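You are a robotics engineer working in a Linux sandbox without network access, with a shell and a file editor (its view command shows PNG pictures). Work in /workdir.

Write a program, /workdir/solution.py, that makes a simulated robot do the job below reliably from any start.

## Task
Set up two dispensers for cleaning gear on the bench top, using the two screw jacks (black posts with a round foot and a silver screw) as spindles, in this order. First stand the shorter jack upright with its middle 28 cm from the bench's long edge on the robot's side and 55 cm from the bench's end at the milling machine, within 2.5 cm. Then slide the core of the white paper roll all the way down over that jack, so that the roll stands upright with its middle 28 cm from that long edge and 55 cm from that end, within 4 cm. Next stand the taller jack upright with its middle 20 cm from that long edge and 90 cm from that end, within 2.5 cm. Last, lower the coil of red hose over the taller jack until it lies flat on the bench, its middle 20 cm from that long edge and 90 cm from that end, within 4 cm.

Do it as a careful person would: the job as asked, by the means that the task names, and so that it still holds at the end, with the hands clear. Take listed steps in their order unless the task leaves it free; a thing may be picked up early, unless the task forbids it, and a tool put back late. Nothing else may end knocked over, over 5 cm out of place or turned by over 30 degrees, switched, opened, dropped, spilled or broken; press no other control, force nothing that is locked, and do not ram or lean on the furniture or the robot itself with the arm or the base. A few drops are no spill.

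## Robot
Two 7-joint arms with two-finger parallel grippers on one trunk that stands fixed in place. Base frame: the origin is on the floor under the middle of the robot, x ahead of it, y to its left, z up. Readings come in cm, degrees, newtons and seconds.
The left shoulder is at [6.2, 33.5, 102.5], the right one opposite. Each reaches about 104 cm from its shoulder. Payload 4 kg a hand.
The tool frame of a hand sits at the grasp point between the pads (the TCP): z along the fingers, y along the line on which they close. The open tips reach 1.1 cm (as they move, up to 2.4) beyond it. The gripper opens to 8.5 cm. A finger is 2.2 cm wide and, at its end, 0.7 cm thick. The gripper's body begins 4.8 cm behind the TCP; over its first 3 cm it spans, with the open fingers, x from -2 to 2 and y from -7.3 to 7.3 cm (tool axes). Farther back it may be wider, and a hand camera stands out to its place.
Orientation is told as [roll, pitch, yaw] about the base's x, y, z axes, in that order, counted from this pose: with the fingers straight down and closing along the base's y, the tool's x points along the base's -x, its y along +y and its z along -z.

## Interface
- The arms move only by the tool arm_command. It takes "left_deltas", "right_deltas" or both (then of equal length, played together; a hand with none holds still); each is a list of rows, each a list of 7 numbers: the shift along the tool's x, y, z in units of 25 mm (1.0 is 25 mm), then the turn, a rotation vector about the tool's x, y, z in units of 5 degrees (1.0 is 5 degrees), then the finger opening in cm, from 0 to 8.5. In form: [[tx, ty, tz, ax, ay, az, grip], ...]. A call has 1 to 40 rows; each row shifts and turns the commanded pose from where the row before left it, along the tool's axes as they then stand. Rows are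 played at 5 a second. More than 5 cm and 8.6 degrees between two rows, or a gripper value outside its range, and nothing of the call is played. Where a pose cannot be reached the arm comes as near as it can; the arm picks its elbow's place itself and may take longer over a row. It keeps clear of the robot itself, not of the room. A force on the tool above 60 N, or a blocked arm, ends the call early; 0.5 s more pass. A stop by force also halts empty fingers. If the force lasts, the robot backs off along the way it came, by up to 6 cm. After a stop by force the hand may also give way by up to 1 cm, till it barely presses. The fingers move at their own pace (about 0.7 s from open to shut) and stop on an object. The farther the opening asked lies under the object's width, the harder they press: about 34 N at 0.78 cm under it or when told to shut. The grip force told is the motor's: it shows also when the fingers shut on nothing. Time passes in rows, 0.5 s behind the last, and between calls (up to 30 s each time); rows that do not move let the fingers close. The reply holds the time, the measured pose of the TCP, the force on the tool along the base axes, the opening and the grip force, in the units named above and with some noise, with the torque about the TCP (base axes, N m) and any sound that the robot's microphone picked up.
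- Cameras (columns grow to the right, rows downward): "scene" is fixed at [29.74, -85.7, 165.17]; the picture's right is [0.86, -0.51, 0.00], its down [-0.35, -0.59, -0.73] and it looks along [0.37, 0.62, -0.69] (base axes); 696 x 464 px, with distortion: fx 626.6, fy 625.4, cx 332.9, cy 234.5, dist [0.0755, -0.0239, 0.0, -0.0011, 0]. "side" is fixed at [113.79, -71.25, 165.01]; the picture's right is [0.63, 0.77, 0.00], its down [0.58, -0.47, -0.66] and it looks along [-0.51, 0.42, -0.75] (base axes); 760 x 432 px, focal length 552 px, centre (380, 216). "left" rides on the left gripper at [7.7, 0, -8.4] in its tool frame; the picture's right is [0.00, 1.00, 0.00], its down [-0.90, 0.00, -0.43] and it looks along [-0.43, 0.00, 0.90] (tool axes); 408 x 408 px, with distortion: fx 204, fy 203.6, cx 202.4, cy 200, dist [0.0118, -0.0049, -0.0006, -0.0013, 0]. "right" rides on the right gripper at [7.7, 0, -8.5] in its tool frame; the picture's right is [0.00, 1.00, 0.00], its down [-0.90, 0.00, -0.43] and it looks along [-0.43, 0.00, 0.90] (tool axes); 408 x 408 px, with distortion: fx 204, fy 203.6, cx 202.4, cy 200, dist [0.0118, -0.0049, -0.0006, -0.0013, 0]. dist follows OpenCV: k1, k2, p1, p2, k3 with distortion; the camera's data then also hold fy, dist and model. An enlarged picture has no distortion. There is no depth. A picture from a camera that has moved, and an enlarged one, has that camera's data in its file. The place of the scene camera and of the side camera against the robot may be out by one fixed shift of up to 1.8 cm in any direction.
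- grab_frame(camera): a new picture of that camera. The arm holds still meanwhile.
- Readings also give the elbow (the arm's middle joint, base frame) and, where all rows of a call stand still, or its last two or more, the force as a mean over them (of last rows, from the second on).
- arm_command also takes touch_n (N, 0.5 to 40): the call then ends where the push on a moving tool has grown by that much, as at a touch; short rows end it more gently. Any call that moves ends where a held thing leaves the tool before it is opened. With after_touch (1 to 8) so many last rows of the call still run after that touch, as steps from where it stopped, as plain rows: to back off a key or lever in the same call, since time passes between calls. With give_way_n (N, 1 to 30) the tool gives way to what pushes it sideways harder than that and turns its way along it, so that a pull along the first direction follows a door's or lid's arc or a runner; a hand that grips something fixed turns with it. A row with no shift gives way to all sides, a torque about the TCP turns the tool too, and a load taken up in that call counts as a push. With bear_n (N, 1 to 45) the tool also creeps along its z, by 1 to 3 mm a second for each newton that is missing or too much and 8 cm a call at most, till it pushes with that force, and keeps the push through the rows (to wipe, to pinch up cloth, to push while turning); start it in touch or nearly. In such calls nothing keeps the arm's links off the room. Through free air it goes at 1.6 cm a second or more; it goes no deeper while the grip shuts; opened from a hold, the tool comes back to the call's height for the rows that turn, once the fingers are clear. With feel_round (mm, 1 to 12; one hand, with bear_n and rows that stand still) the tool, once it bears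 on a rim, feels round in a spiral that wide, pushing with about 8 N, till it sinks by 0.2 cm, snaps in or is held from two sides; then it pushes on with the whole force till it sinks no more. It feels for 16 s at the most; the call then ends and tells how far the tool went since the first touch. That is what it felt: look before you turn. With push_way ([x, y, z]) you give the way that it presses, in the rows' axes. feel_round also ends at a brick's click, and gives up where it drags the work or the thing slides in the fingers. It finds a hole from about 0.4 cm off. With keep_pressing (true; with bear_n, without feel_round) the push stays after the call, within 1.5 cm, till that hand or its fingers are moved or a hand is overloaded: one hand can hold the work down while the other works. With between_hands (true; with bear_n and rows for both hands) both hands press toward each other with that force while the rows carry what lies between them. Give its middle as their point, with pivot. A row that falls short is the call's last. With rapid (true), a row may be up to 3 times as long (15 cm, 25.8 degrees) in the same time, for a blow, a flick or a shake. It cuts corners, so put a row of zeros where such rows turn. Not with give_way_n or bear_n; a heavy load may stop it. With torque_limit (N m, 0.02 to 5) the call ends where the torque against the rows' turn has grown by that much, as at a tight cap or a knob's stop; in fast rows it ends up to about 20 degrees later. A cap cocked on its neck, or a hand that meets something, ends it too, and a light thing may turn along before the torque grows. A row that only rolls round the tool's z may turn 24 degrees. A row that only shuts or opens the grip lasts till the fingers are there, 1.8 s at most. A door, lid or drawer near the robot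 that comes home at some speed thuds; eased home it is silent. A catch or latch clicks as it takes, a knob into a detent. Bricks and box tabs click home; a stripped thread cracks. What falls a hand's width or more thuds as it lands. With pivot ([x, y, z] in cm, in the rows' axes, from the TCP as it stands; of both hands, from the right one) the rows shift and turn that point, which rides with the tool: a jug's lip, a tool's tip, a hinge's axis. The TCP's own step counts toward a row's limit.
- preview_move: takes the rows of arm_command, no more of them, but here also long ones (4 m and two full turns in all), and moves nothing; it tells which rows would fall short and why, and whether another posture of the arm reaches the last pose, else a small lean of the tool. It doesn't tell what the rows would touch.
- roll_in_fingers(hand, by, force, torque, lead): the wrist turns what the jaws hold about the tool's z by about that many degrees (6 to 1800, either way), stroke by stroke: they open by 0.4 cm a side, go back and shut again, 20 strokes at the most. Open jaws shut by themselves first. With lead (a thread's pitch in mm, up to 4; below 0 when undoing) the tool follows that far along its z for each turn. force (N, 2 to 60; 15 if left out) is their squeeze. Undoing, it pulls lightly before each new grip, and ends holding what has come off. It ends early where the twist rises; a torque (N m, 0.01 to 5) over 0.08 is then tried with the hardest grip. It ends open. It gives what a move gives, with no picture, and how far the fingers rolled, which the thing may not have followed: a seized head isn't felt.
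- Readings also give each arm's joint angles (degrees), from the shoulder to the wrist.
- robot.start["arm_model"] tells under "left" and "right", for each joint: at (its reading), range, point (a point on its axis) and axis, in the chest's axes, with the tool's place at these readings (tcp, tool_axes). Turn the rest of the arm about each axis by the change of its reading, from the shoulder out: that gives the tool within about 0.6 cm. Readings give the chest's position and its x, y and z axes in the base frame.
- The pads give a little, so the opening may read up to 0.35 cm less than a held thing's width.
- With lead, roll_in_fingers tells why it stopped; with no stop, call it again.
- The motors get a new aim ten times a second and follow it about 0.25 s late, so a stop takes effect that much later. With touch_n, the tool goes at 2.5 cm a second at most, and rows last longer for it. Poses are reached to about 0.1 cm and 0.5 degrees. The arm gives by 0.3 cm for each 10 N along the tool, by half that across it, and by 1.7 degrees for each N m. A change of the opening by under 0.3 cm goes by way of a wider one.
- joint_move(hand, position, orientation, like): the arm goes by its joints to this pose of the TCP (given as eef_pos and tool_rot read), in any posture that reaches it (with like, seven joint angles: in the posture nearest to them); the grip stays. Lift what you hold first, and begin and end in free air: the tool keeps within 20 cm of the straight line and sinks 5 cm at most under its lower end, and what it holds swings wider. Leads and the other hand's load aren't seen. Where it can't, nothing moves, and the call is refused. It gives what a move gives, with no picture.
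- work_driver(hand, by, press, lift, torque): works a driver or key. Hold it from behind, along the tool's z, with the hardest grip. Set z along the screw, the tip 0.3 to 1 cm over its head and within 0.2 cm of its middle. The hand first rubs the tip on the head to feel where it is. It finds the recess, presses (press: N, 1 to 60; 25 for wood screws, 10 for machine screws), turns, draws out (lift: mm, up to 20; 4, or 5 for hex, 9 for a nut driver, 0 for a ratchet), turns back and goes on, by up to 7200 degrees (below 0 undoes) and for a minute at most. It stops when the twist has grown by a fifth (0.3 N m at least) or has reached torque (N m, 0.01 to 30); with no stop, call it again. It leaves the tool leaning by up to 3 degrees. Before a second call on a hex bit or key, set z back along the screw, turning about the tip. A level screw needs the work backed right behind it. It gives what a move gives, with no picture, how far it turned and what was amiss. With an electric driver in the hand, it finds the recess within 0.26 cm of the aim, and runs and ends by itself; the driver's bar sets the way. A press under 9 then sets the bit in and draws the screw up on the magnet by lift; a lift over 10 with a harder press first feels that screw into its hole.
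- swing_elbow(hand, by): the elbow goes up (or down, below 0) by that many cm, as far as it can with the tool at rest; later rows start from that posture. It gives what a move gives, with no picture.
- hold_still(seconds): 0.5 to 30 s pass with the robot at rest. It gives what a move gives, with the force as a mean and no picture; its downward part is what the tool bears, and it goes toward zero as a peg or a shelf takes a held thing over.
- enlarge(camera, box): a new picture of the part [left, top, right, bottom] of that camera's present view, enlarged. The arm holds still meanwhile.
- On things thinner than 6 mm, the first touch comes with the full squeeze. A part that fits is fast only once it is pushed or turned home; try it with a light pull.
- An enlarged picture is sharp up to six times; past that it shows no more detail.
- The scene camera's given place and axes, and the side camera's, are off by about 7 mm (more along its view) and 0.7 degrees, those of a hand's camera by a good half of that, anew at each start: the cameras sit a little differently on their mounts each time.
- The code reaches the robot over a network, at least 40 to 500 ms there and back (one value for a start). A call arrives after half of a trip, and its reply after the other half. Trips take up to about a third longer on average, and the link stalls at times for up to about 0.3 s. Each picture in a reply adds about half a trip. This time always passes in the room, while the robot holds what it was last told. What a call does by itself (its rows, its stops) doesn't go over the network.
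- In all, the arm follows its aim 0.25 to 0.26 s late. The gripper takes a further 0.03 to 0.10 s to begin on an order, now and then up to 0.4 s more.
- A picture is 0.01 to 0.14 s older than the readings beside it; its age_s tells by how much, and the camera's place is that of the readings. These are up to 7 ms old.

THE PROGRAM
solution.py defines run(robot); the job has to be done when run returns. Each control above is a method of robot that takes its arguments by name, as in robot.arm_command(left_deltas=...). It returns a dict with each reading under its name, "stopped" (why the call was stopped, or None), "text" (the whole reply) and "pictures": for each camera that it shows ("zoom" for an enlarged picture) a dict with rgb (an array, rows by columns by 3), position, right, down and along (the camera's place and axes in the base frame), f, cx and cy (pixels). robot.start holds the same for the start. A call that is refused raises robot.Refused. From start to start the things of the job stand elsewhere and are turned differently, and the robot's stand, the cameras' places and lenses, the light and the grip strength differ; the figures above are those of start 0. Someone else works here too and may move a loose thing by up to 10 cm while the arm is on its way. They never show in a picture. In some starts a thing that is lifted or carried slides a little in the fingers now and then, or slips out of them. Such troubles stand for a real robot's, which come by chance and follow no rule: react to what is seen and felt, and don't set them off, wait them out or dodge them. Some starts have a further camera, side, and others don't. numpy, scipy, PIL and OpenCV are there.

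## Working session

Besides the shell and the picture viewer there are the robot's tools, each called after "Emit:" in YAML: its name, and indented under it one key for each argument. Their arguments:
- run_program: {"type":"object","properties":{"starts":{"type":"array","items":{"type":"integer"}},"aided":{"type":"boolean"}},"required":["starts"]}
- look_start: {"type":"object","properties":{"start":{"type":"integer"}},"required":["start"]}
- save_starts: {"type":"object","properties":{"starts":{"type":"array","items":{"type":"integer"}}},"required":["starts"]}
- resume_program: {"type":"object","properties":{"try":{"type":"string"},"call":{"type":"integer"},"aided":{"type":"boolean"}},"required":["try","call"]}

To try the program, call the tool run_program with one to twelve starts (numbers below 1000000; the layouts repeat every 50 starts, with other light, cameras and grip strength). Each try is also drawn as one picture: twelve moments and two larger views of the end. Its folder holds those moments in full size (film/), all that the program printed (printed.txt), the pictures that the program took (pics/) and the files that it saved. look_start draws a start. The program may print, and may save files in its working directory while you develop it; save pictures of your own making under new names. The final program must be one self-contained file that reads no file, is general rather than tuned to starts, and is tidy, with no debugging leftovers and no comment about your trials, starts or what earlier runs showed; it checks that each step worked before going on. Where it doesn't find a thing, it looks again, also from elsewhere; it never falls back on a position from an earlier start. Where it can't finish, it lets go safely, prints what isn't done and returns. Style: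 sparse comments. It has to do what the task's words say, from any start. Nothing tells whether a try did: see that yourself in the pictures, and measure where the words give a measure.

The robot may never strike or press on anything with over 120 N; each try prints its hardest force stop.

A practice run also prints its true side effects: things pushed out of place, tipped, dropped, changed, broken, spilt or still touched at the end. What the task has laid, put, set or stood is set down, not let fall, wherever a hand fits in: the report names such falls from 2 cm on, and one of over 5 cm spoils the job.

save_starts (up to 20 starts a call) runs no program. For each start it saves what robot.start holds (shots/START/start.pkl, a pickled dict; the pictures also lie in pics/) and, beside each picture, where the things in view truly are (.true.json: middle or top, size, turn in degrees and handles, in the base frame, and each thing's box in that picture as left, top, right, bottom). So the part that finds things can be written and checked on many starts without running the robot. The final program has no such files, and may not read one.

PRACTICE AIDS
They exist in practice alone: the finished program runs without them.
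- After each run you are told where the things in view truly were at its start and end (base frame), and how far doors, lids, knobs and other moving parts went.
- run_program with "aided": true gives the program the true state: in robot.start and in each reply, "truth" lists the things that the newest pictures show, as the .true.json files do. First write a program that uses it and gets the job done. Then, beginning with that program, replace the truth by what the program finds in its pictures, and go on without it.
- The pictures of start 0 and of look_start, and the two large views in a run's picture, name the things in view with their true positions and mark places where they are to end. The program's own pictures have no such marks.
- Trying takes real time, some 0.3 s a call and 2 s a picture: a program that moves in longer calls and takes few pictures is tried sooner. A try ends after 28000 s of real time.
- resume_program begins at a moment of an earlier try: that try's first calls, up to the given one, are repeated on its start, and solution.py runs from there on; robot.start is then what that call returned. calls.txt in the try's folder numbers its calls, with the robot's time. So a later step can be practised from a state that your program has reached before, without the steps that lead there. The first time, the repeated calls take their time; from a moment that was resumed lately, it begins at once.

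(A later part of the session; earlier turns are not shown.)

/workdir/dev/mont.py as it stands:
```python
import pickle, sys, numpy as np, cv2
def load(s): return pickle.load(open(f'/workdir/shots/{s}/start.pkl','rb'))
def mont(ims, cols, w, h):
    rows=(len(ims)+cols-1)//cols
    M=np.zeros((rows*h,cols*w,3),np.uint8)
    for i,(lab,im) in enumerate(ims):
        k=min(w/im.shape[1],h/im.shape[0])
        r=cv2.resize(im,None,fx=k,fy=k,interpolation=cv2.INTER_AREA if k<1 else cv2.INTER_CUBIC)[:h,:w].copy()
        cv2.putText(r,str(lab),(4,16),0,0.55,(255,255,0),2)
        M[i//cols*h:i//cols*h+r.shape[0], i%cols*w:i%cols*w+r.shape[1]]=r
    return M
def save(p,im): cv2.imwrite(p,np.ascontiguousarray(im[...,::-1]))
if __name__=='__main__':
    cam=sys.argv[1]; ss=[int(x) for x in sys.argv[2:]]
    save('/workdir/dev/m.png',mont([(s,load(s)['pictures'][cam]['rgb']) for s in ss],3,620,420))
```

Emit:
run_program:
  starts: [1]

```text
start 1: the program ran to its end; ended at 7 s after 12 calls; force stops 0; side effects: none; picture: runs/004_start1/film.png
truly, at the start (base frame, cm): screw jack middle [73.8, -32.9, 75.6], turned -85.0 degrees; steel bench top top [76.5, 5.0, 72.0], turned -180.0 degrees; paper towel roll middle [88.0, -11.0, 83.5], turned 60.0 degrees; screw jack middle [57.4, -10.2, 78.0], turned 165.0 degrees; coiled hose middle [67.5, 32.2, 75.4], turned 87.0 degrees; jack five head middle [57.4, -10.2, 93.0], turned to -0.0 degrees (shut 0.0, open 3600.0); jack five thread middle [57.4, -10.2, 86.3], slid to -0.0 (shut 0.0, open 2.0); jack three head middle [73.8, -32.9, 84.0], turned to -0.0 degrees (shut 0.0, open 3600.0); jack three thread middle [73.8, -32.9, 79.3], slid to -0.0 (shut 0.0, open 2.0); degreaser bottle trigger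 middle [53.1, 59.0, 90.0], turned to -0.0 degrees (shut 0.0, open 20.0)
truly, at the end (base frame, cm): screw jack middle [73.8, -32.9, 75.6], turned -85.0 degrees; steel bench top top [76.5, 5.0, 72.0], turned -180.0 degrees; paper towel roll middle [88.0, -11.0, 83.5], turned 60.0 degrees; screw jack middle [57.4, -10.2, 78.0], turned 165.0 degrees; coiled hose middle [67.5, 32.2, 75.4], turned 87.0 degrees; jack three head middle [73.8, -32.9, 84.0], turned to -0.0 degrees (shut 0.0, open 3600.0); jack three thread middle [73.8, -32.9, 79.3], slid to -0.0 (shut 0.0, open 2.0); jack five thread middle [57.4, -10.2, 86.3], slid to -0.0 (shut 0.0, open 2.0); jack five head middle [57.4, -10.2, 93.0], turned to -0.0 degrees (shut 0.0, open 3600.0); degreaser bottle trigger middle [53.1, 59.0, 90.0], turned to -0.0 degrees (shut 0.0, open 20.0)
truly, parts that move: jack five head turns from 0 (shut) to 3600 (open) degrees: -0 at the start, -0 to -0 on the way, -0 at the end; jack five thread slides from 0 (shut) to 20 (open) mm: -0 at the start, -0 to -0 on the way, -0 at the end; jack three head turns from 0 (shut) to 3600 (open) degrees: -0 at the start, -0 to -0 on the way, -0 at the end; jack three thread slides from 0 (shut) to 20 (open) mm: -0 at the start, -0 to -0 on the way, -0 at the end; degreaser bottle trigger turns from 0 (shut) to 20 (open) degrees: -0 at the start, -0 to -0 on the way, -0 at the end
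50.0]
chest position: [0.0, -0.0, 102.48]
chest axes: [[1.0, 0.0, 0.0], [0.0, 1.0, 0.0], [0.0, 0.0, 1.0]]
PV {'stopped': None, 'text': 'every row is in reach', 'every row is in reach': ''}
2.0980348587036133 [] t: 4.7
left_eef_pos: [50.28, 20.59, 101.12]
left_tool_rot: [0.0, 0.0, 0.0]
left_ft_force: [0.3, 0.2, -0.2]
left_ft_torque: [0.01, 0.0, 0.02]
left_grip_width: 8.54
left_finger_force: 0.0
left_joint angles: [-16.8, 31.5, -53.3, 83.7, 25.4, 77.4, 142.1]
left_elbow: [26.59, 40.17, 138.47]
right_eef_pos: [63.78, -32.93, 85.81]
right_tool_rot: [-0.2, -49.9, -0.1]
right_ft_force: [-0.5, 0.2, 0.8]
right_ft_torque: [-0.01, -0.02, -0.01]
right_grip_width: 8.49
right_finger_force: 0.1
right_joint angles: [-38.0, 55.2, -57.8, 125.4, 141.0, 51.2, 61.7]
right_elbow: [32.39, -54.93, 126.87]
right joints allow a turn about the tool's z of: [310.0, -170.0]
chest position: [0.0, -0.0, 102.48]
chest axes: [[1.0, 0.0, 0.0], [0.0, 1.0, 0.0], [0.0, 0.0, 1.0]]
1.4483654499053955 ['stopped', 'text', 'taken', 'pictures'] ['right'] taken
1.0857195854187012 ['stopped', 'text', 'taken', 'pictures'] ['scene'] taken
['stopped', 'text', '3.14 times; it has an f, cx and cy of its own', 'pictures'] {'position': array([ 52.3 , -32.94,  85.39]), 'right': array([ 3.7e-03,  1.0e+00, -7.0e-04]), 'down': array([ 2.527e-01, -3.000e-04,  9.675e-01]), 'along': array([ 0.9675, -0.0037, -0.2527]), 'f': 640.5, 'cx': 195.5, 'cy': 313.4, 'age_s': 0.045} (408, 408, 3) 3.14 times; it has an f, cx and cy of its own
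{'position': array([109.14, -30.18, 161.26]), 'right': array([0.576 , 0.8174, 0.    ]), 'down': array([ 0.6693, -0.4716, -0.5741]), 'along': array([-0.4693,  0.3307, -0.8188]), 'f': 2316.1, 'cx': 633.6, 'cy': 208.6, 'age_s': 0.048} (460, 696, 3)
t: 6.9
left_eef_pos: [50.28, 20.59, 101.12]
left_tool_rot: [0.0, 0.0, 0.0]
left_ft_force: [-0.2, 0.1, 0.3]
left_mean force: [-0.03, 0.16, 0.21]
left_ft_torque: [-0.02, -0.02, 0.01]
left_grip_width: 8.54
left_finger_force: 0.0
left_joint angles: [-16.8, 31.5, -53.3, 83.7, 25.4, 77.4, 142.1]
left_elbow: [26.59, 40.17, 138.47]
right_eef_pos: [63.78, -32.92, 85.81]
right_tool_rot: [-0.2, -49.9, 0.0]
right_ft_force: [0.6, 0.1, -0.6]
right_mean force: [0.26, 0.06, 0.19]
right_ft_torque: [-0.02, 0.01, 0.0]
right_grip_width: 8.49
right_finger_force: 0.1
right_joint angles: [-38.0, 55.2, -57.8, 125.4, 141.0, 51.2, 61.7]
right_elbow: [32.55, -54.49, 126.66]
chest position: [0.0, -0.0, 102.48]
chest axes: [[1.0, 0.0, 0.0], [0.0, 1.0, 0.0], [0.0, 0.0, 1.0]]
```

```bash
cd /workdir; ls -R runs/004_start1 | head -40; head -c 1500 runs/004_start1/printed.txt; cat runs/004_start1/calls.txt; python3 - <<'E'
import sys,glob; sys.path.insert(0,'dev')
from mont import *
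fs=sorted(glob.glob('runs/004_start1/pics/*.png'))
fs=[f for f in fs if '000_' not in f]
save('dev/m.png',mont([(f.split('/')[-1],cv2.imread(f)[...,::-1]) for f in fs if 'scene' not in f],3,620,460))
E
```

```text
runs/004_start1:
calls.txt
film
film.png
pics
printed.txt
solution.py

runs/004_start1/film:
00_0s.png
01_0s.png
02_0s.png
03_5s.png
04_5s.png
05_5s.png
06_5s.png
07_5s.png
08_5s.png
09_7s.png
10_7s.png
11_7s.png

runs/004_start1/pics:
000_left.json
000_left.png
000_right.json
000_right.png
000_scene.json
000_scene.png
000_side.json
000_side.png
005_right.json
005_right.png
006_scene.json
006_scene.png
007_zoom.json
007_zoom.png
008_zoom.json
008_zoom.png
009_zoom.json
['stopped', 'text', 't', 'left_eef_pos', 'left_tool_rot', 'left_ft_force', 'left_ft_torque', 'left_grip_width', 'left_finger_force', 'left_joint angles', 'left_elbow', 'right_eef_pos', 'right_tool_rot', 'right_ft_force', 'right_ft_torque', 'right_grip_width', 'right_finger_force', 'right_joint angles', 'right_elbow', 'chest position', 'chest axes', 'pictures', 'arm_model'] ['Refused', 'start']
PV {'stopped': None, 'text': 'every row is in reach', 'every row is in reach': ''}
0.7664966583251953 [] t: 1.3
left_eef_pos: [50.28, 20.59, 101.12]
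left_tool_rot: [0.0, 0.0, 0.0]
left_ft_force: [-0.1, 0.1, 0.0]
left_ft_torque: [0.02, -0.02, 0.01]
left_grip_width: 8.54
left_finger_force: 0.1
left_joint angles: [-16.8, 31.5, -53.3, 83.7, 25.4, 77.4, 142.1]
left_elbow: [26.59, 40.17, 138.47]
right_eef_pos: [50.11, -33.07, 100.07]
right_tool_rot: [0.2, 0.0, 0.0]
right_ft_force: [-0.1, -0.4, 0.8]
right_ft_torque: [0.02, -0.01, 0.02]
right_grip_width: 8.49
right_finger_force: 0.0
right_joint angles: [-37.6, 32.2, -60.3, 88.6, 28.3, 75.9, 154.1]
right_elbow: [23.06, -47.04, 138.74]
right joints allow a turn about the tool's z of: [360.0, -50.0]
chest position: [0.0, -0.0, 102.48]
chest axes: [[1.0, 0.0, 0.0], [0.0, 1.0, 0.0], [0.0, 0.0, 1.0]]
PV {'stopped': None, 'text': 'every row is in reach', 'every row is in reach': ''}
2.0980348587036133 [] t: 4.7
left_eef_pos: [50.28, 20.59, 101.12]
left_tool_rot: [0.0, 0.0, 0.0]
left_ft_force: [0.3, 0.2, -0.2]
left_ft_torque: [0.01, 0.0, 0.02]
left_gri1 0.1 s preview_move
2 1.3 s arm_command
3 1.4 s preview_move
4 4.7 s arm_command
5 4.8 s grab_frame
6 4.8 s grab_frame
7 4.9 s enlarge
8 5.0 s enlarge
9 5.2 s enlarge
10 5.2 s enlarge
11 5.3 s enlarge
12 6.9 s hold_still
```

View /workdir/dev/m.png

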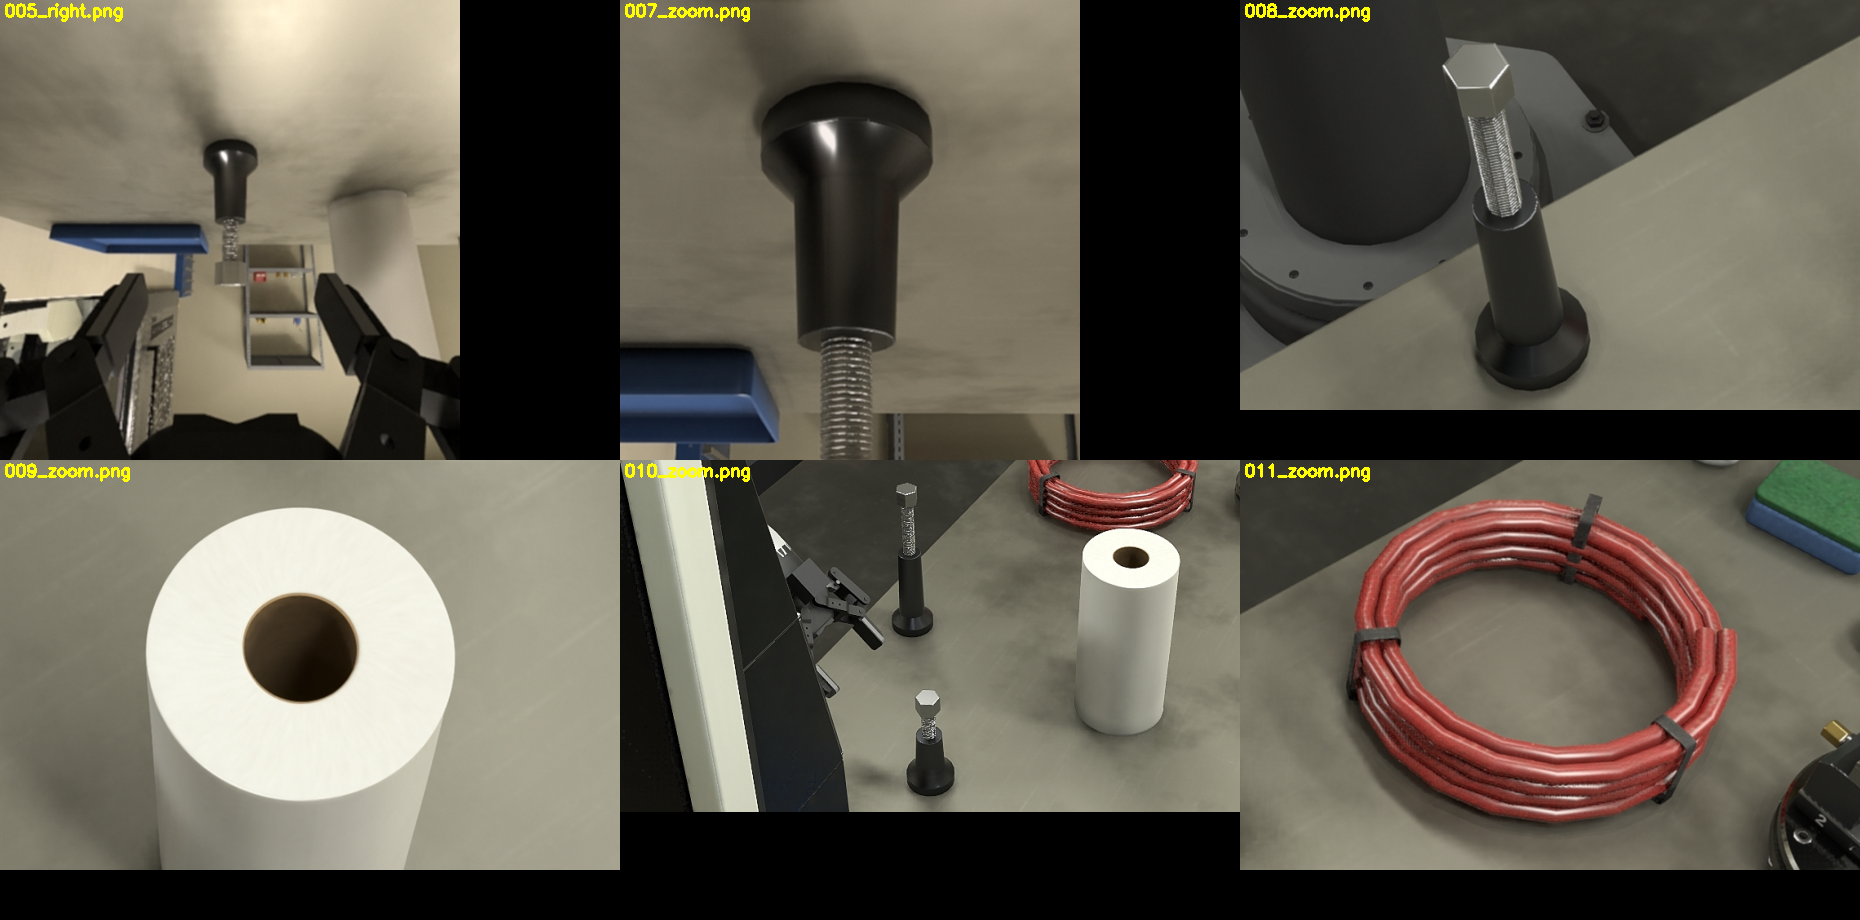

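```bash
cd /workdir; cat > dev/geo.py <<'E'
import numpy as np, json, cv2
def loadpic(path):
    d=json.load(open(path.replace('.png','.json'))); d={k:(np.array(v) if isinstance(v,list) else v) for k,v in d.items()}
    d['rgb']=np.ascontiguousarray(cv2.imread(path)[...,::-1]); return d
def KD(p):
    K=np.array([[p['f'],0,p['cx']],[0,p.get('fy',p['f']),p['cy']],[0,0,1.]]); return K,np.array(p.get('dist',np.zeros(5)),float)
def ray(p,uv):
    K,D=KD(p); n=cv2.undistortPoints(np.array(uv,float).reshape(-1,1,2),K,D).reshape(-1,2)
    return n[:,:1]*p['right']+n[:,1:]*p['down']+p['along']
def onz(p,uv,z):
    d=ray(p,uv); return p['position']+d*((z-p['position'][2])/d[:,2:])
def proj(p,X):
    X=np.array(X,float).reshape(-1,3)-p['position']; C=np.c_[X@p['right'],X@p['down'],X@p['along']]
    K,D=KD(p); return cv2.projectPoints(C,np.zeros(3),np.zeros(3),K,D)[0].reshape(-1,2)
E
python3 - <<'E'
import sys; sys.path.insert(0,'dev')
from geo import *
p=loadpic('runs/004_start1/pics/007_zoom.png')
g=p['rgb'].astype(float).mean(2)
def prof(p,g,ax,rows,thr):
    for v in rows:
        xs=np.where(g[v]<thr)[0]; xs=xs[(xs>115)&(xs<300)]
        if len(xs)==0: continue
        d=ray(p,[[xs.min()-.5,v],[xs.max()+.5,v]]); c=p['position']
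        D=np.hypot(*(np.array(ax)-c[:2])); 
        a=np.arctan2(d[:,1],d[:,0]); r=D*np.sin(abs(a[1]-a[0])/2)
        t=np.sqrt(D*D-r*r); z=c[2]+d[0,2]/np.hypot(*d[0,:2])*t
        print(v,round(r,2),round(z-72,2), end=' | ')
prof(p,g,(73.8,-32.9),range(104,312,8),65)
print()
p=loadpic('runs/004_start1/pics/009_zoom.png')
g=p['rgb'].astype(float)
import scipy.ndimage as nd
for nm,m in [('hole',g.mean(2)<90),('core',g[...,2]<170),('top',g.mean(2)>222)]:
    l,n=nd.label(m); i=l[210,335] if nm!='top' else l[210,220]
    mm=nd.binary_fill_holes(l==i); c=max(cv2.findContours(mm.astype('uint8'),0,1)[0],key=len)[:,0]
    P=onz(p,c,95)[:,:2]; cc=(P.max(0)+P.min(0))/2; print(nm,cc,np.linalg.norm(P-cc,axis=1).mean())
E
cat > dev/kin.py <<'E'
import numpy as np, pickle
from scipy.spatial.transform import Rotation as Rot
d=pickle.load(open('/workdir/shots/0/start.pkl','rb'))
for h in ['left','right']:
    m=d['arm_model'][h]; P=np.array(m['point']); print(np.linalg.norm(np.diff(P,axis=0),axis=1), np.linalg.norm(P[3]-P[1]), np.linalg.norm(P[5]-P[3]), np.linalg.norm(np.array(m['tcp'])-P[5]))
E
python3 dev/kin.py
```

```text
104 2.91 -0.18 | 112 2.92 0.15 | 120 2.82 0.46 | 128 2.79 0.79 | 136 2.8 1.12 | 144 2.79 1.44 | 152 2.69 1.75 | 160 2.43 2.04 | 168 2.07 2.33 | 176 1.74 2.62 | 184 1.68 2.93 | 192 1.67 3.25 | 200 1.67 3.57 | 208 1.63 3.88 | 216 1.62 4.19 | 224 1.62 4.49 | 232 1.61 4.8 | 240 1.57 5.1 | 248 1.56 5.4 | 256 1.56 5.7 | 264 1.55 6.0 | 272 1.53 6.3 | 280 1.51 6.59 | 288 1.5 6.88 | 296 1.5 7.17 | 304 1.44 7.46 | 
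hole [ 88.62920731 -11.62882222] 2.025423929419622
core [ 88.59007509 -11.59707602] 2.11553980813184
top [ 88.62185301 -11.62018992] 5.582565876055711
[12.85124897 21.04897622 21.04729436 20.85590564 10.59022191 16.75000597] 42.07766628509713 31.44325682877014 30.950003231017604
[12.85118282 21.04907836 21.05250816 20.85476205 10.59117085 16.75001493] 42.0835383493356 31.442992860095238 30.95000807754337
```

Emit:
look_start:
  start: 32

```text
t: 0.0
left_eef_pos: [44.7, 10.67, 103.54]
left_tool_rot: [0.0, 0.0, 0.0]
left_ft_force: [-0.3, 0.3, 0.0]
left_ft_torque: [0.02, -0.02, -0.01]
left_grip_width: 8.53
left_finger_force: 0.0
left_joint angles: [8.2, 22.9, -32.1, 83.4, 12.3, 77.1, 139.0]
left_elbow: [22.0, 31.43, 141.45]
right_eef_pos: [36.25, -69.73, 96.66]
right_tool_rot: [0.0, 0.0, 0.0]
right_ft_force: [0.3, -0.6, 0.7]
right_ft_torque: [0.0, 0.0, 0.01]
right_grip_width: 8.51
right_finger_force: 0.1
right_joint angles: [-40.8, 26.6, 14.9, 87.5, -7.2, 66.8, -123.0]
right_elbow: [19.98, -46.04, 139.94]
chest position: [-0.01, 0.03, 102.47]
chest axes: [[1.0, -0.0004, 0.0], [0.0004, 1.0, 0.0], [0.0, 0.0, 1.0]]
pictures: runs/005_start32/pics/000_scene.png, runs/005_start32/pics/000_right.png, runs/005_start32/pics/000_left.png, runs/005_start32/pics/000_side.png
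```

View /workdir/runs/005_start32/pics/000_scene.png

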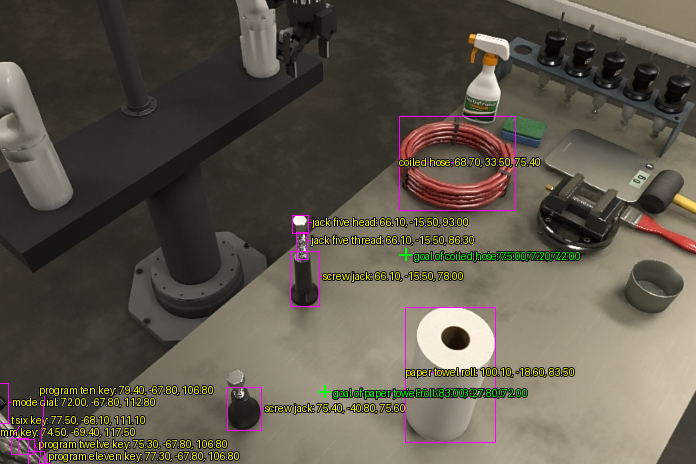

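```bash
cd /workdir; cat > dev/mlib.py <<'E'
import numpy as np, time, pickle
from scipy.spatial.transform import Rotation as Rot
R0=np.diag([-1.,1,-1])
SH={'left':np.array([6.2,33.5,102.5]),'right':np.array([6.2,-33.5,102.5])}
np.set_printoptions(precision=2,suppress=True,linewidth=200)
def ori(az,tilt,flip=True):
    R=Rot.from_euler('z',az,degrees=True).as_matrix()@Rot.from_euler('y',-tilt,degrees=True).as_matrix()@R0
    return R@np.diag([-1.,-1,1]) if flip else R
def rows_to(p,R,p1,R1,g,v=4.5,w=8):
    rv=Rot.from_matrix(R.T@R1).as_rotvec()
    n=max(1,int(np.ceil(max(np.linalg.norm(p1-p)/v,np.degrees(np.linalg.norm(rv))/w))))
    rows=[];Rc=R
    for i in range(n):
        rows.append([*(Rc.T@(p1-p)/n/2.5),*(np.degrees(rv)/n/5),g]); Rc=Rc@Rot.from_rotvec(rv/n).as_matrix()
    return [[float(x) for x in r] for r in rows]
class B:
    def __init__(s,robot):
        s.robot=robot; s.r=robot.start; s.g={h:(8.5 if s.r[h+'_finger_force']<3 else 0.) for h in SH}
    def pose(s,h):
        return np.array(s.r[h+'_eef_pos'],float), Rot.from_euler('xyz',s.r[h+'_tool_rot'],degrees=True).as_matrix()@R0
    def say(s,h,tag):
        r=s.r; print(f"{tag:8s} t{r['t']} {h} p{r[h+'_eef_pos']} r{r[h+'_tool_rot']} F{r.get(h+'_mean force',r[h+'_ft_force'])} T{r[h+'_ft_torque']} w{r[h+'_grip_width']} f{r[h+'_finger_force']} q{np.round(r[h+'_joint angles']).astype(int)} e{np.round(r[h+'_elbow'])} {r['stopped'] or ''}",[k for k in r if not k.startswith(('left_','right_','chest','right j','left j')) and k not in('t','text','stopped','pictures','truth')])
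    def go(s,h,p1,R1=None,g=None,v=4.5,w=8,tag='go',**kw):
        if g is not None: s.g[h]=g
        p,R=s.pose(h); R1=R if R1 is None else R1
        rows=rows_to(p,R,np.array(p1,float),R1,s.g[h],v,w)
        for i in range(0,len(rows),40):
            s.r=s.robot.arm_command(**{h+'_deltas':rows[i:i+40]},**kw)
            if s.r['stopped']: break
        s.say(h,tag)
    def grip(s,h,g):
        s.g[h]=g; s.r=s.robot.arm_command(**{h+'_deltas':[[0,0,0,0,0,0,g]]*3}); s.say(h,'grip')
    def still(s,h,t=1):
        s.r=s.robot.hold_still(seconds=t); s.say(h,'still')
    def jm(s,h,p,R,like=None):
        e=Rot.from_matrix(R@R0).as_euler('xyz',degrees=True)
        kw={'like':list(map(float,like))} if like is not None else {}
        s.r=s.robot.joint_move(hand=h,position=[float(x) for x in p],orientation=[float(x) for x in e],**kw); s.say(h,'jm')
    def truth(s,cams=('scene',)):
        T={}
        for c in cams:
            q=s.robot.grab_frame(camera=c); T.update(parse(q['truth']))
        return T
def parse(tr):
    T={}
    if isinstance(tr,dict): tr=tr.get('things',tr)
    for t in tr:
        n=t['name']
        if n=='screw jack': n='tall' if max(t['size'])>10 else 'short'
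        T[{'paper towel roll':'roll','coiled hose':'hose','steel bench top':'bench'}.get(n,n)]=t
    return T
def azto(h,p): d=np.array(p)[:2]-SH[h][:2]; return np.degrees(np.arctan2(d[1],d[0]))
def mintilt(h,p,lim=71.5):
    for t in range(0,80):
        if np.linalg.norm(np.array(p)-30.95*ori(azto(h,p),t)[:,2]-SH[h])<lim: return t
    return 80
E
cat > dev/t1.py <<'E'
def run(robot):
    b=B(robot); T=parse(robot.start['truth']); 
    bx,by,_=T['bench']['top']; ex=bx-26.5; ey=by-82.8
    G1=np.array([ex+28,ey+55]); G2=np.array([ex+20,ey+90])
    b.go('right',[45,-33,108]); b.go('left',[45,33,108])
    b.jm('right',[45,-33,110],ori(0,30),[0,20,0,100,0,30,-90])
    b.jm('left',[45,25,110],ori(0,30),[0,20,0,100,0,30,90])
    robot.grab_frame(camera='right');robot.grab_frame(camera='left')
    b.go('right',[56,-42,102],ori(-60,35)); robot.grab_frame(camera='right')
    h='right'; c=np.array(T['short']['centre'][:2]); R=ori(azto(h,c),20)
    p=np.r_[c,83.2]
    b.go(h,p-12*R[:,2],R); robot.grab_frame(camera='right')
    b.go(h,p,R,v=2); b.grip(h,0); b.go(h,p+[0,0,3],v=1.5); b.still(h); robot.grab_frame(camera='right')
    b.go(h,np.r_[G1,86.2],ori(azto(h,G1),20),v=2.5)
    b.go(h,np.r_[G1,82],v=1,touch_n=3); b.still(h); b.grip(h,8.5)
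    p,R=b.pose(h); b.go(h,p-14*R[:,2]+[0,0,5])
    T=b.truth(); print(T['short'])
    c=np.array(T['roll']['centre'][:2]); az=azto(h,c); th=max(30,mintilt(h,np.r_[c,95])); R=ori(az,th); print('tilt',th)
    side=R[:,1]*np.sign(-R[1,1])
    t=np.radians(th); d=1.9; L=d*np.tan(t)+min(d/np.tan(t),2.2*np.cos(t))
    fw=np.array([np.cos(np.radians(az)),np.sin(np.radians(az)),0]); up=np.array([np.cos(t)*fw[0],np.cos(t)*fw[1],np.sin(t)])
    corner=np.r_[c,95-d]+fw*(d*np.tan(t)-L/2)
    p=corner+1.1*up-2.15*R[:,2]+side*3.4
    b.go(h,p+[0,0,8]-3*fw,R,g=5.6); robot.grab_frame(camera='right')
    b.go(h,p-3.5*R[:,2]); b.go(h,p-3.5*R[:,2],R);b.go(h,p,R,v=1,touch_n=3); robot.grab_frame(camera='right')
    b.grip(h,0); robot.grab_frame(camera='right'); print(b.truth()['roll'])
    b.go(h,p+[0,0,2],v=1); b.still(h); print(b.truth()['roll'])
    robot.enlarge(camera='scene',box=[250,250,500,464])
    off=R.T@(p-np.r_[c,95]); R2=ori(azto(h,G1),th); q=np.r_[G1,95+15]+R2@off
    b.go(h,p+[-6,0,15],v=2); b.go(h,q,R2,v=2); b.still(h); T=b.truth(); print(T['roll'],T['short'])
    robot.grab_frame(camera='right'); robot.grab_frame(camera='side')
    b.go(h,q-[0,0,16],v=0.5,touch_n=3); b.still(h);T=b.truth(); print(T['roll'],T['short'])
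    b.grip(h,5.6); p,R=b.pose(h); b.go(h,p-5*R[:,2],v=1); b.go(h,[45,-33,110]);T=b.truth(); print(T['roll'],T['short'])
    h='left'; c=np.array(T['tall']['centre'][:2]); R=ori(azto(h,c),15); p=np.r_[c,92.2]
    b.go(h,p-12*R[:,2],R); robot.grab_frame(camera=h)
    b.go(h,p,R,v=2); b.grip(h,0); b.go(h,p+[0,0,3],v=1.5); b.still(h); robot.grab_frame(camera=h)
    b.go(h,np.r_[G2,95.2],ori(azto(h,G2),15),v=2.5)
    b.go(h,np.r_[G2,91],v=1,touch_n=3); b.still(h); b.grip(h,8.5)
    p,R=b.pose(h); b.go(h,p-12*R[:,2]); T=b.truth(); print(T['tall'])
    c=np.array(T['hose']['centre'][:2]); R=ori(90,0); p=np.r_[c-[11,0],75.6]
    b.go(h,p+[0,0,25],R); robot.grab_frame(camera=h); b.go(h,p+[0,0,6]); b.go(h,p,v=1,touch_n=5); b.grip(h,0)
    b.go(h,p+[0,0,6],v=1.5); b.still(h); print(b.truth()['hose']); robot.grab_frame(camera=h)
    b.go(h,p+[0,0,27],v=2.5); b.go(h,np.r_[G2-[11,0],102.6],v=2.5); b.still(h); print(b.truth()['hose'])
    b.go(h,np.r_[G2-[11,0],80],v=2.5); b.go(h,np.r_[G2-[11,0],74.6],v=1,touch_n=12); b.still(h); b.grip(h,8.5); 
    p,R=b.pose(h); b.go(h,p+[0,0,25]); print(b.truth()['hose'])
E
cat dev/mlib.py dev/t1.py > solution.py
```

```text
(no output)
```

Emit:
run_program:
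  starts: [1]
  aided: true

```text
start 1: the program ran to its end; ended at 114 s after 79 calls; force stops 0; side effects: paper roll tipped; paper roll was dropped, not set down; paper towel roll was let fall 18 cm into its place; coiled hose was let fall 5 cm into its place; picture: runs/006_start1/film.png
truly, at the start (base frame, cm): screw jack middle [73.8, -32.9, 75.6], turned -85.0 degrees; steel bench top top [76.5, 5.0, 72.0], turned -180.0 degrees; paper towel roll middle [88.0, -11.0, 83.5], turned 60.0 degrees; screw jack middle [57.4, -10.2, 78.0], turned 165.0 degrees; coiled hose middle [67.5, 32.2, 75.4], turned 87.0 degrees; jack five head middle [57.4, -10.2, 93.0], turned to -0.0 degrees (shut 0.0, open 3600.0); jack five thread middle [57.4, -10.2, 86.3], slid to -0.0 (shut 0.0, open 2.0); jack three head middle [73.8, -32.9, 84.0], turned to -0.0 degrees (shut 0.0, open 3600.0); jack three thread middle [73.8, -32.9, 79.3], slid to -0.0 (shut 0.0, open 2.0); degreaser bottle trigger middle [53.1, 59.0, 90.0], turned to -0.0 degrees (shut 0.0, open 20.0)
truly, at the end (base frame, cm): screw jack middle [78.0, -22.7, 75.6], turned -73.0 degrees; steel bench top top [76.5, 5.0, 72.0], turned -180.0 degrees; paper towel roll middle [94.3, -23.8, 77.4], turned 86.0 degrees; screw jack middle [70.0, 12.4, 78.0], turned -179.0 degrees; coiled hose middle [68.0, 31.8, 75.4], turned 83.0 degrees; jack five head middle [70.0, 12.4, 93.0], turned to 0.2 degrees (shut 0.0, open 3600.0); jack five thread middle [70.0, 12.4, 86.3], slid to 0.0 (shut 0.0, open 2.0); jack three head middle [78.0, -22.7, 84.0], turned to 1.8 degrees (shut 0.0, open 3600.0); jack three thread middle [78.0, -22.7, 79.3], slid to 0.0 (shut 0.0, open 2.0)
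truly, parts that move: jack five head turns from 0 (shut) to 3600 (open) degrees: -0 at the start, -0 to 0.2 on the way, 0.2 at the end; jack five thread slides from 0 (shut) to 20 (open) mm: -0 at the start, -0 to -0 on the way, 0 at the end; jack three head turns from 0 (shut) to 3600 (open) degrees: -0 at the start, -0 to 1.8 on the way, 1.8 at the end; jack three thread slides from 0 (shut) to 20 (open) mm: -0 at the start, -0 to -0 on the way, 0 at the end; degreaser bottle trigger turns from 0 (shut) to 20 (open) degrees: -0 at the start, -0 to -0 on the way, -0 at the end; vice two front jaw slides from 0 (shut) to 12 (open) mm: 6.1 at the start, 6.1 to 6.1 on the way, 6.1 at the end; vice two screw turns from 0 (shut) to 1800 (open) degrees: 885 at the start, 885 to 885 on the way, 885 at the end; vice two rear jaw slides from 0 (shut) to 12 (open) mm: 6.1 at the start, 6.1 to 6.1 on the way, 6.1 at the end
 73  -38] e[ 38.   9. 116.]  []
grip     t94.6 left p[56.31, 32.22, 75.68] r[-0.4, 0.2, -89.8] F[-0.71, 0.56, 1.61] T[1.06, 0.35, 0.16] w2.68 f37.9 q[-145  -70 -107   93  -70   73  -39] e[ 38.   9. 116.]  []
go       t96.0 left p[56.62, 32.26, 81.7] r[-0.4, -0.2, -90.0] F[-1.2, 0.5, -1.7] T[-0.05, -0.02, 0.0] w3.84 f0.0 q[-144  -65 -103   90  -64   78  -41] e[ 36.  10. 120.]  []
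still    t97.6 left p[56.6, 32.24, 81.42] r[-0.1, -0.2, -90.1] F[0.11, -0.05, -0.24] T[-0.02, 0.01, 0.0] w0.0 f20.9 q[-144  -65 -103   91  -65   78  -41] e[ 36.   9. 120.]  []
{'name': 'coiled hose', 'centre': [68.0, 31.8, 75.4], 'size': [26.4, 26.4, 6.8], 'yaw': 83.0, 'tilt': 0, 'foot_top_z': [72.0, 78.8]}
go       t98.5 left p[56.63, 32.26, 81.47] r[-0.1, -0.2, -90.1] F[-0.4, 0.5, -0.2] T[0.01, -0.02, -0.03] w0.0 f20.7 q[-144  -65 -103   90  -65   78  -41] e[ 36.  10. 119.] stopped in row 1 (left hand): the held thing left the tool; the commanded pose is now the measured one ['stopped in row 1 (left hand)']
go       t101.4 left p[59.0, 12.13, 102.65] r[-0.1, -0.1, -90.0] F[-0.8, -0.7, -0.5] T[-0.02, -0.02, 0.01] w0.0 f20.6 q[-133  -55  -96   55  -58  105  -79] e[ 29.   7. 126.]  []
still    t103.0 left p[58.98, 12.12, 102.62] r[-0.1, -0.2, -90.1] F[0.05, -0.28, 0.06] T[0.01, 0.01, 0.02] w0.0 f20.0 q[-133  -55  -96   55  -58  105  -79] e[ 29.   7. 126.]  []
{'name': 'coiled hose', 'centre': [68.0, 31.8, 75.4], 'size': [26.4, 26.4, 6.8], 'yaw': 83.0, 'tilt': 0, 'foot_top_z': [72.0, 78.8]}
go       t105.7 left p[59.11, 12.24, 80.09] r[-0.2, -0.2, -90.1] F[0.1, 0.0, 0.0] T[-0.01, 0.0, 0.03] w0.0 f20.4 q[-129  -71 -104   76  -68   82  -68] e[ 30.   1. 116.]  []
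go       t108.5 left p[58.9, 12.27, 74.44] r[-0.1, -0.2, -90.1] F[-0.4, 0.4, -0.5] T[0.02, 0.02, 0.0] w0.0 f20.6 q[-129  -75 -106   78  -72   78  -67] e[ 31.   1. 113.]  []
still    t110.0 left p[58.89, 12.27, 74.46] r[-0.1, -0.2, -90.1] F[-0.05, 0.04, 0.01] T[0.0, 0.0, -0.03] w0.0 f20.5 q[-129  -75 -106   78  -72   78  -67] e[ 31.   1. 113.]  []
grip     t112.0 left p[58.89, 12.26, 74.46] r[-0.1, -0.2, -90.1] F[0.11, -0.12, -0.09] T[0.01, -0.01, -0.01] w8.49 f0.1 q[-129  -75 -106   78  -72   78  -67] e[ 31.   1. 113.]  []
go       t113.7 left p[58.75, 12.23, 99.61] r[-0.1, -0.1, -90.0] F[-0.5, -1.0, -0.8] T[0.01, 0.01, -0.02] w8.49 f0.1 q[-131  -57  -96   60  -58  101  -77] e[ 29.   5. 125.]  []
{'name': 'coiled hose', 'centre': [68.0, 31.8, 75.4], 'size': [26.4, 26.4, 6.8], 'yaw': 83.0, 'tilt': 0, 'foot_top_z': [72.0, 78.8]}
```

```bash
cd /workdir; head -n 52 runs/006_start1/printed.txt | cut -c1-260 | sed 's/, /,/g; s/  */ /g'
```

```text
go t1.2 right p[45.02,-33.01,108.11] r[0.2,-0.3,0.0] F[0.1,-0.5,0.5] T[0.04,0.0,0.01] w8.49 f0.2 q[-46 22 -66 86 20 84 160] e[ 16. -45. 142.] []
go t2.7 left p[44.94,32.95,108.07] r[-0.1,-0.1,0.0] F[-0.1,0.1,0.5] T[-0.01,0.0,0.0] w8.54 f0.0 q[-43 19 -59 87 16 83 163] e[ 15. 43. 143.] []
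jm t12.6 right p[45.0,-32.97,110.06] r[0.0,30.2,179.9] F[1.0,0.2,0.7] T[-0.02,0.01,0.0] w8.49 f0.1 q[ 57 -16 42 114 23 50 -23] e[ 0. -43. 143.] []
jm t20.5 left p[44.94,25.02,110.03] r[-0.2,30.1,179.9] F[-1.0,0.5,0.4] T[0.02,0.0,-0.01] w8.54 f0.1 q[-71 -24 -59 110 -31 55 21] e[ -1. 17. 141.] []
go t22.9 right p[56.03,-41.86,101.99] r[0.6,35.0,120.3] F[-0.3,0.2,-0.8] T[0.0,0.03,-0.01] w8.49 f0.0 q[ 43 24 49 100 17 47 -70] e[ 19. -22. 140.] []
go t25.1 right p[69.56,-32.97,94.5] r[-0.2,20.3,-179.6] F[0.3,0.0,0.1] T[0.0,-0.02,-0.01] w8.49 f0.2 q[ 3 35 6 80 -6 45 5] e[ 30. -32. 137.] []
go t27.2 right p[73.72,-33.11,82.95] r[-0.3,20.1,-179.4] F[-0.3,-0.5,0.6] T[-0.01,0.0,0.0] w8.49 f0.1 q[ 2 48 4 77 -7 34 6] e[ 37. -33. 130.] []
grip t28.9 right p[73.73,-32.99,82.91] r[0.1,19.8,-179.2] F[-0.11,0.68,0.12] T[0.01,0.04,0.01] w2.35 f38.0 q[ 2 49 5 77 -6 35 6] e[ 38. -32. 130.] []
go t30.1 right p[73.86,-32.93,86.38] r[0.1,19.7,-179.2] F[0.1,0.1,-7.2] T[0.0,-0.02,-0.01] w2.35 f38.0 q[ 2 46 5 75 -6 40 5] e[ 36. -32. 132.] []
still t31.6 right p[73.93,-32.94,86.4] r[0.1,19.7,-179.2] F[0.02,-0.16,-6.9] T[0.0,-0.02,-0.03] w2.35 f38.0 q[ 2 46 5 74 -6 40 5] e[ 36. -32. 132.] []
go t34.0 right p[78.07,-22.74,86.37] r[0.0,20.1,-171.6] F[0.1,-0.3,-6.4] T[0.01,0.0,0.0] w2.35 f38.0 q[10 52 4 62 -5 46 3] e[ 39. -28. 128.] []
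go t36.4 right p[77.92,-22.74,82.95] r[0.0,20.1,-171.6] F[0.0,0.3,-4.1] T[0.01,0.03,-0.01] w2.35 f37.8 q[10 54 4 64 -5 42 3] e[ 40. -28. 127.] stopped in row 5 (right hand): the force on the tool changed by as much as was asked; the commanded p
still t37.9 right p[77.93,-22.73,82.95] r[0.0,20.1,-171.6] F[-0.05,0.2,-5.44] T[0.03,0.07,0.0] w2.35 f37.7 q[10 54 4 64 -5 42 3] e[ 40. -28. 127.] []
grip t40.4 right p[77.94,-22.76,82.84] r[0.0,20.4,-171.6] F[0.13,0.1,-0.45] T[0.02,0.0,-0.02] w8.5 f0.0 q[10 54 4 64 -5 41 3] e[ 40. -28. 127.] []
go t42.0 right p[73.24,-23.53,100.94] r[0.0,20.4,-171.6] F[-0.2,1.0,-0.1] T[0.0,-0.04,0.02] w8.5 f0.0 q[10 38 4 62 -4 60 3] e[ 32. -29. 136.] []
{'name': 'screw jack','centre': [78.0,-22.7,75.6],'size': [5.6,5.6,7.2],'yaw': -73.0,'tilt': 0,'foot_top_z': [72.0,79.1]}
tilt 31
go t43.5 right p[85.41,-15.2,103.51] r[0.1,30.6,-164.8] F[0.3,-0.2,-0.4] T[0.02,0.04,-0.01] w5.65 f0.1 q[12 55 2 29 -4 66 4] e[ 40. -26. 127.] []
go t44.5 right p[86.73,-14.9,98.48] r[0.0,30.7,-164.9] F[0.2,1.3,0.1] T[-0.03,-0.03,0.01] w5.65 f0.0 q[12 58 2 32 -4 60 4] e[ 41. -25. 125.] []
go t45.3 right p[86.58,-14.94,98.55] r[-0.4,31.1,-164.6] F[-0.4,-0.9,-0.1] T[0.01,0.01,0.07] w5.65 f0.0 q[12 57 2 34 -4 58 5] e[ 40. -26. 125.] []
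go t47.3 right p[88.44,-14.39,95.6] r[0.0,31.3,-164.4] F[0.1,-0.3,-0.1] T[-0.05,0.02,-0.02] w5.65 f0.0 q[12 62 2 29 -4 58 5] e[ 42. -26. 123.] []
grip t48.9 right p[88.41,-14.41,95.59] r[0.2,31.2,-164.3] F[0.13,-0.25,0.28] T[0.0,0.06,-0.01] w3.12 f33.2 q[12 62 2 29 -4 58 5] e[ 42. -25. 123.] []
{'name': 'paper towel roll','centre': [88.0,-10.8,83.5],'size': [11.2,11.2,23.0],'yaw': 60.0,'tilt': 0,'foot_top_z': [72.0,95.1]}
go t50.1 right p[88.32,-14.33,97.47] r[0.4,31.1,-164.2] F[0.3,0.2,-1.3] T[-0.04,0.02,-0.03] w3.12 f31.6 q[13 62 2 26 -4 62 5] e[ 42. -25. 122.] []
still t51.6 right p[88.33,-14.32,97.55] r[0.4,31.2,-164.2] F[0.13,0.07,-1.78] T[-0.05,0.01,0.0] w3.12 f32.2 q[13 62 2 26 -4 62 5] e[ 42. -25. 123.] []
{'name': 'paper towel roll','centre': [88.2,-10.8,85.4],'size': [11.2,11.2,23.0],'yaw': 59.0,'tilt': 1,'foot_top_z': [73.8,97.1]}
go t54.5 right p[82.5,-14.39,110.22] r[0.4,31.1,-164.2] F[-0.6,0.0,-1.1] T[-0.08,-0.01,0.0] w3.03 f36.0 q[14 50 3 27 -3 72 3] e[ 37. -26. 130.] []
go t56.5 right p[77.99,-26.31,110.71] r[-0.2,30.8,-171.8] F[-0.5,0.1,-1.3] T[-0.04,0.0,0.01] w3.03 f36.7 q[ 5 36 2 52 -4 61 6] e[ 31. -31. 136.] []
still t58.0 right p[78.03,-26.32,110.62] r[-0.2,30.7,-171.8] F[-0.25,-0.22,-1.67] T[-0.08,-0.06,0.02] w3.03 f36.6 q[ 5 37 2 52 -4 61 6] e[ 31. -31. 136.] []
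{'name': 'paper towel roll','centre': [78.3,-22.7,98.5],'size': [11.2,11.2,23.0],'yaw': 52.0,'tilt': 1,'foot_top_z': [86.9,110.2]} {'name': 'screw jack','centre': [78.0,-22.7,75.6],'size': [5.6,5.6,7.2],'yaw': -73.0,'tilt': 0,'foot_top_z': [
go t59.8 right p[77.98,-26.33,109.32] r[-0.2,30.7,-171.8] F[0.5,0.1,0.1] T[-0.03,0.06,0.05] w2.96 f33.4 q[ 5 36 2 54 -4 59 6] e[ 31. -31. 136.] stopped in row 5 (right hand): the force on the tool changed by as much as was asked; the commanded 
still t61.3 right p[77.97,-26.33,109.31] r[-0.2,30.7,-171.8] F[0.1,-0.41,-0.19] T[-0.07,0.03,-0.01] w2.96 f33.6 q[ 5 36 2 54 -4 59 6] e[ 31. -31. 136.] []
{'name': 'paper towel roll','centre': [79.0,-22.5,96.7],'size': [11.2,11.2,23.0],'yaw': 52.0,'tilt': 4,'foot_top_z': [84.7,108.8]} {'name': 'screw jack','centre': [78.0,-22.7,75.6],'size': [5.6,5.6,7.2],'yaw': -73.0,'tilt': 0,'foot_top_z': [
grip t62.8 right p[77.98,-26.33,109.32] r[-0.2,30.7,-171.8] F[0.09,-0.04,0.09] T[0.0,0.01,-0.03] w5.6 f0.1 q[ 5 36 2 54 -5 59 6] e[ 31. -31. 136.] []
go t64.4 right p[75.37,-26.66,113.67] r[-0.2,30.8,-171.8] F[-0.5,0.3,-0.6] T[0.01,0.08,-0.01] w5.6 f0.1 q[ 5 32 2 54 -4 63 6] e[ 28. -31. 138.] ['heard']
go t66.5 right p[45.0,-32.94,110.01] r[-0.2,31.0,-171.9] F[-0.1,0.3,1.6] T[-0.01,-0.02,0.02] w5.6 f0.1 q[ -2 -10 3 114 -9 46 18] e[ -1. -34. 144.] []
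{'name': 'paper towel roll','centre': [94.3,-23.8,77.4],'size': [11.2,11.2,23.0],'yaw': 86.0,'tilt': 90,'foot_top_z': [69.5,85.3]} {'name': 'screw jack','centre': [78.0,-22.7,75.6],'size': [5.6,5.6,7.2],'yaw': -73.0,'tilt': 0,'foot_top_z': [
go t68.8 left p[55.08,-8.22,103.68] r[-0.2,14.6,139.4] F[0.7,0.3,-0.5] T[-0.04,0.04,-0.01] w8.54 f0.0 q[-118 -46 -118 57 -46 82 26] e[ 19. 5. 131.] []
go t70.6 left p[57.39,-10.29,92.24] r[0.1,15.3,139.5] F[0.8,0.9,-0.3] T[-0.01,0.02,-0.01] w8.54 f0.0 q[-118 -54 -122 64 -52 69 31] e[ 21. 2. 127.] []
grip t72.4 left p[57.39,-10.29,92.24] r[0.1,15.4,139.5] F[0.1,0.31,0.2] T[-0.01,-0.01,0.02] w2.38 f37.8 q[-118 -54 -122 64 -52 69 31] e[ 21. 2. 127.] []
go t73.5 left p[57.34,-10.28,95.15] r[0.1,15.3,139.5] F[-0.3,-0.6,-10.0] T[-0.01,-0.03,0.0] w2.38 f37.9 q[-118 -53 -121 61 -50 73 29] e[ 21. 2. 127.] []
still t75.0 left p[57.35,-10.28,95.15] r[0.1,15.3,139.5] F[-0.02,0.02,-9.92] T[-0.03,0.01,0.03] w2.38 f37.6 q[-118 -53 -121 61 -50 73 29] e[ 21. 2. 127.] []
go t78.0 left p[69.99,12.2,95.25] r[0.1,15.1,161.7] F[-0.4,0.1,-9.5] T[-0.01,0.02,0.0] w2.38 f37.5 q[-140 -54 -118 60 -53 74 29] e[ 31. 10. 127.] []
go t80.3 left p[70.1,12.34,92.24] r[0.1,15.2,161.7] F[-1.6,-0.6,-6.5] T[-0.03,-0.04,-0.01] w2.38 f37.7 q[-140 -56 -119 63 -54 71 32] e[ 32. 9. 126.] stopped in row 5 (left hand): the force on the tool changed by as much as was asked; th
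still t81.8 left p[70.12,12.35,92.25] r[0.1,15.1,161.7] F[-0.12,-0.05,-8.51] T[-0.01,-0.03,-0.03] w2.38 f38.1 q[-140 -56 -119 63 -54 71 32] e[ 32. 9. 126.] []
grip t83.6 left p[70.09,12.36,92.23] r[0.0,15.3,161.6] F[-0.02,-0.08,-1.12] T[0.04,0.03,-0.03] w8.5 f0.1 q[-140 -56 -119 64 -54 71 32] e[ 32. 9. 126.] []
go t84.8 left p[66.99,13.21,103.79] r[0.0,15.3,161.6] F[-0.2,0.7,0.0] T[0.02,0.0,-0.03] w8.5 f0.1 q[-138 -47 -114 58 -49 82 28] e[ 28. 11. 131.] []
{'name': 'screw jack','centre': [70.0,12.4,78.0],'size': [5.6,5.6,12.1],'yaw': -179.0,'tilt': 0,'foot_top_z': [72.0,84.1]}
go t88.2 left p[56.65,32.33,100.63] r[-0.1,-0.2,-90.1] F[0.2,0.2,0.4] T[0.02,0.01,0.0] w8.5 f0.0 q[-145 -51 -95 74 -51 96 -51] e[ 32. 13. 128.] []
go t89.9 left p[56.62,32.22,81.67] r[-0.2,-0.2,-90.1] F[-0.4,-0.7,-0.2] T[0.02,-0.03,-0.03] w8.5 f0.0 q[-144 -65 -103 90 -64 78 -41] e[ 36. 10. 120.] []
go t92.9 left p[56.22,32.25,75.49] r[-0.1,-0.2,-90.1] F[-0.1,-0.7,0.0] T[0.01,-0.02,0.0] w8.5 f0.1 q[-145 -70 -107 93 -70 73 -38] e[ 38. 9. 116.] []
grip t94.6 left p[56.31,32.22,75.68] r[-0.4,0.2,-89.8] F[-0.71,0.56,1.61] T[1.06,0.35,0.16] w2.68 f37.9 q[-145 -70 -107 93 -70 73 -39] e[ 38. 9. 116.] []
```

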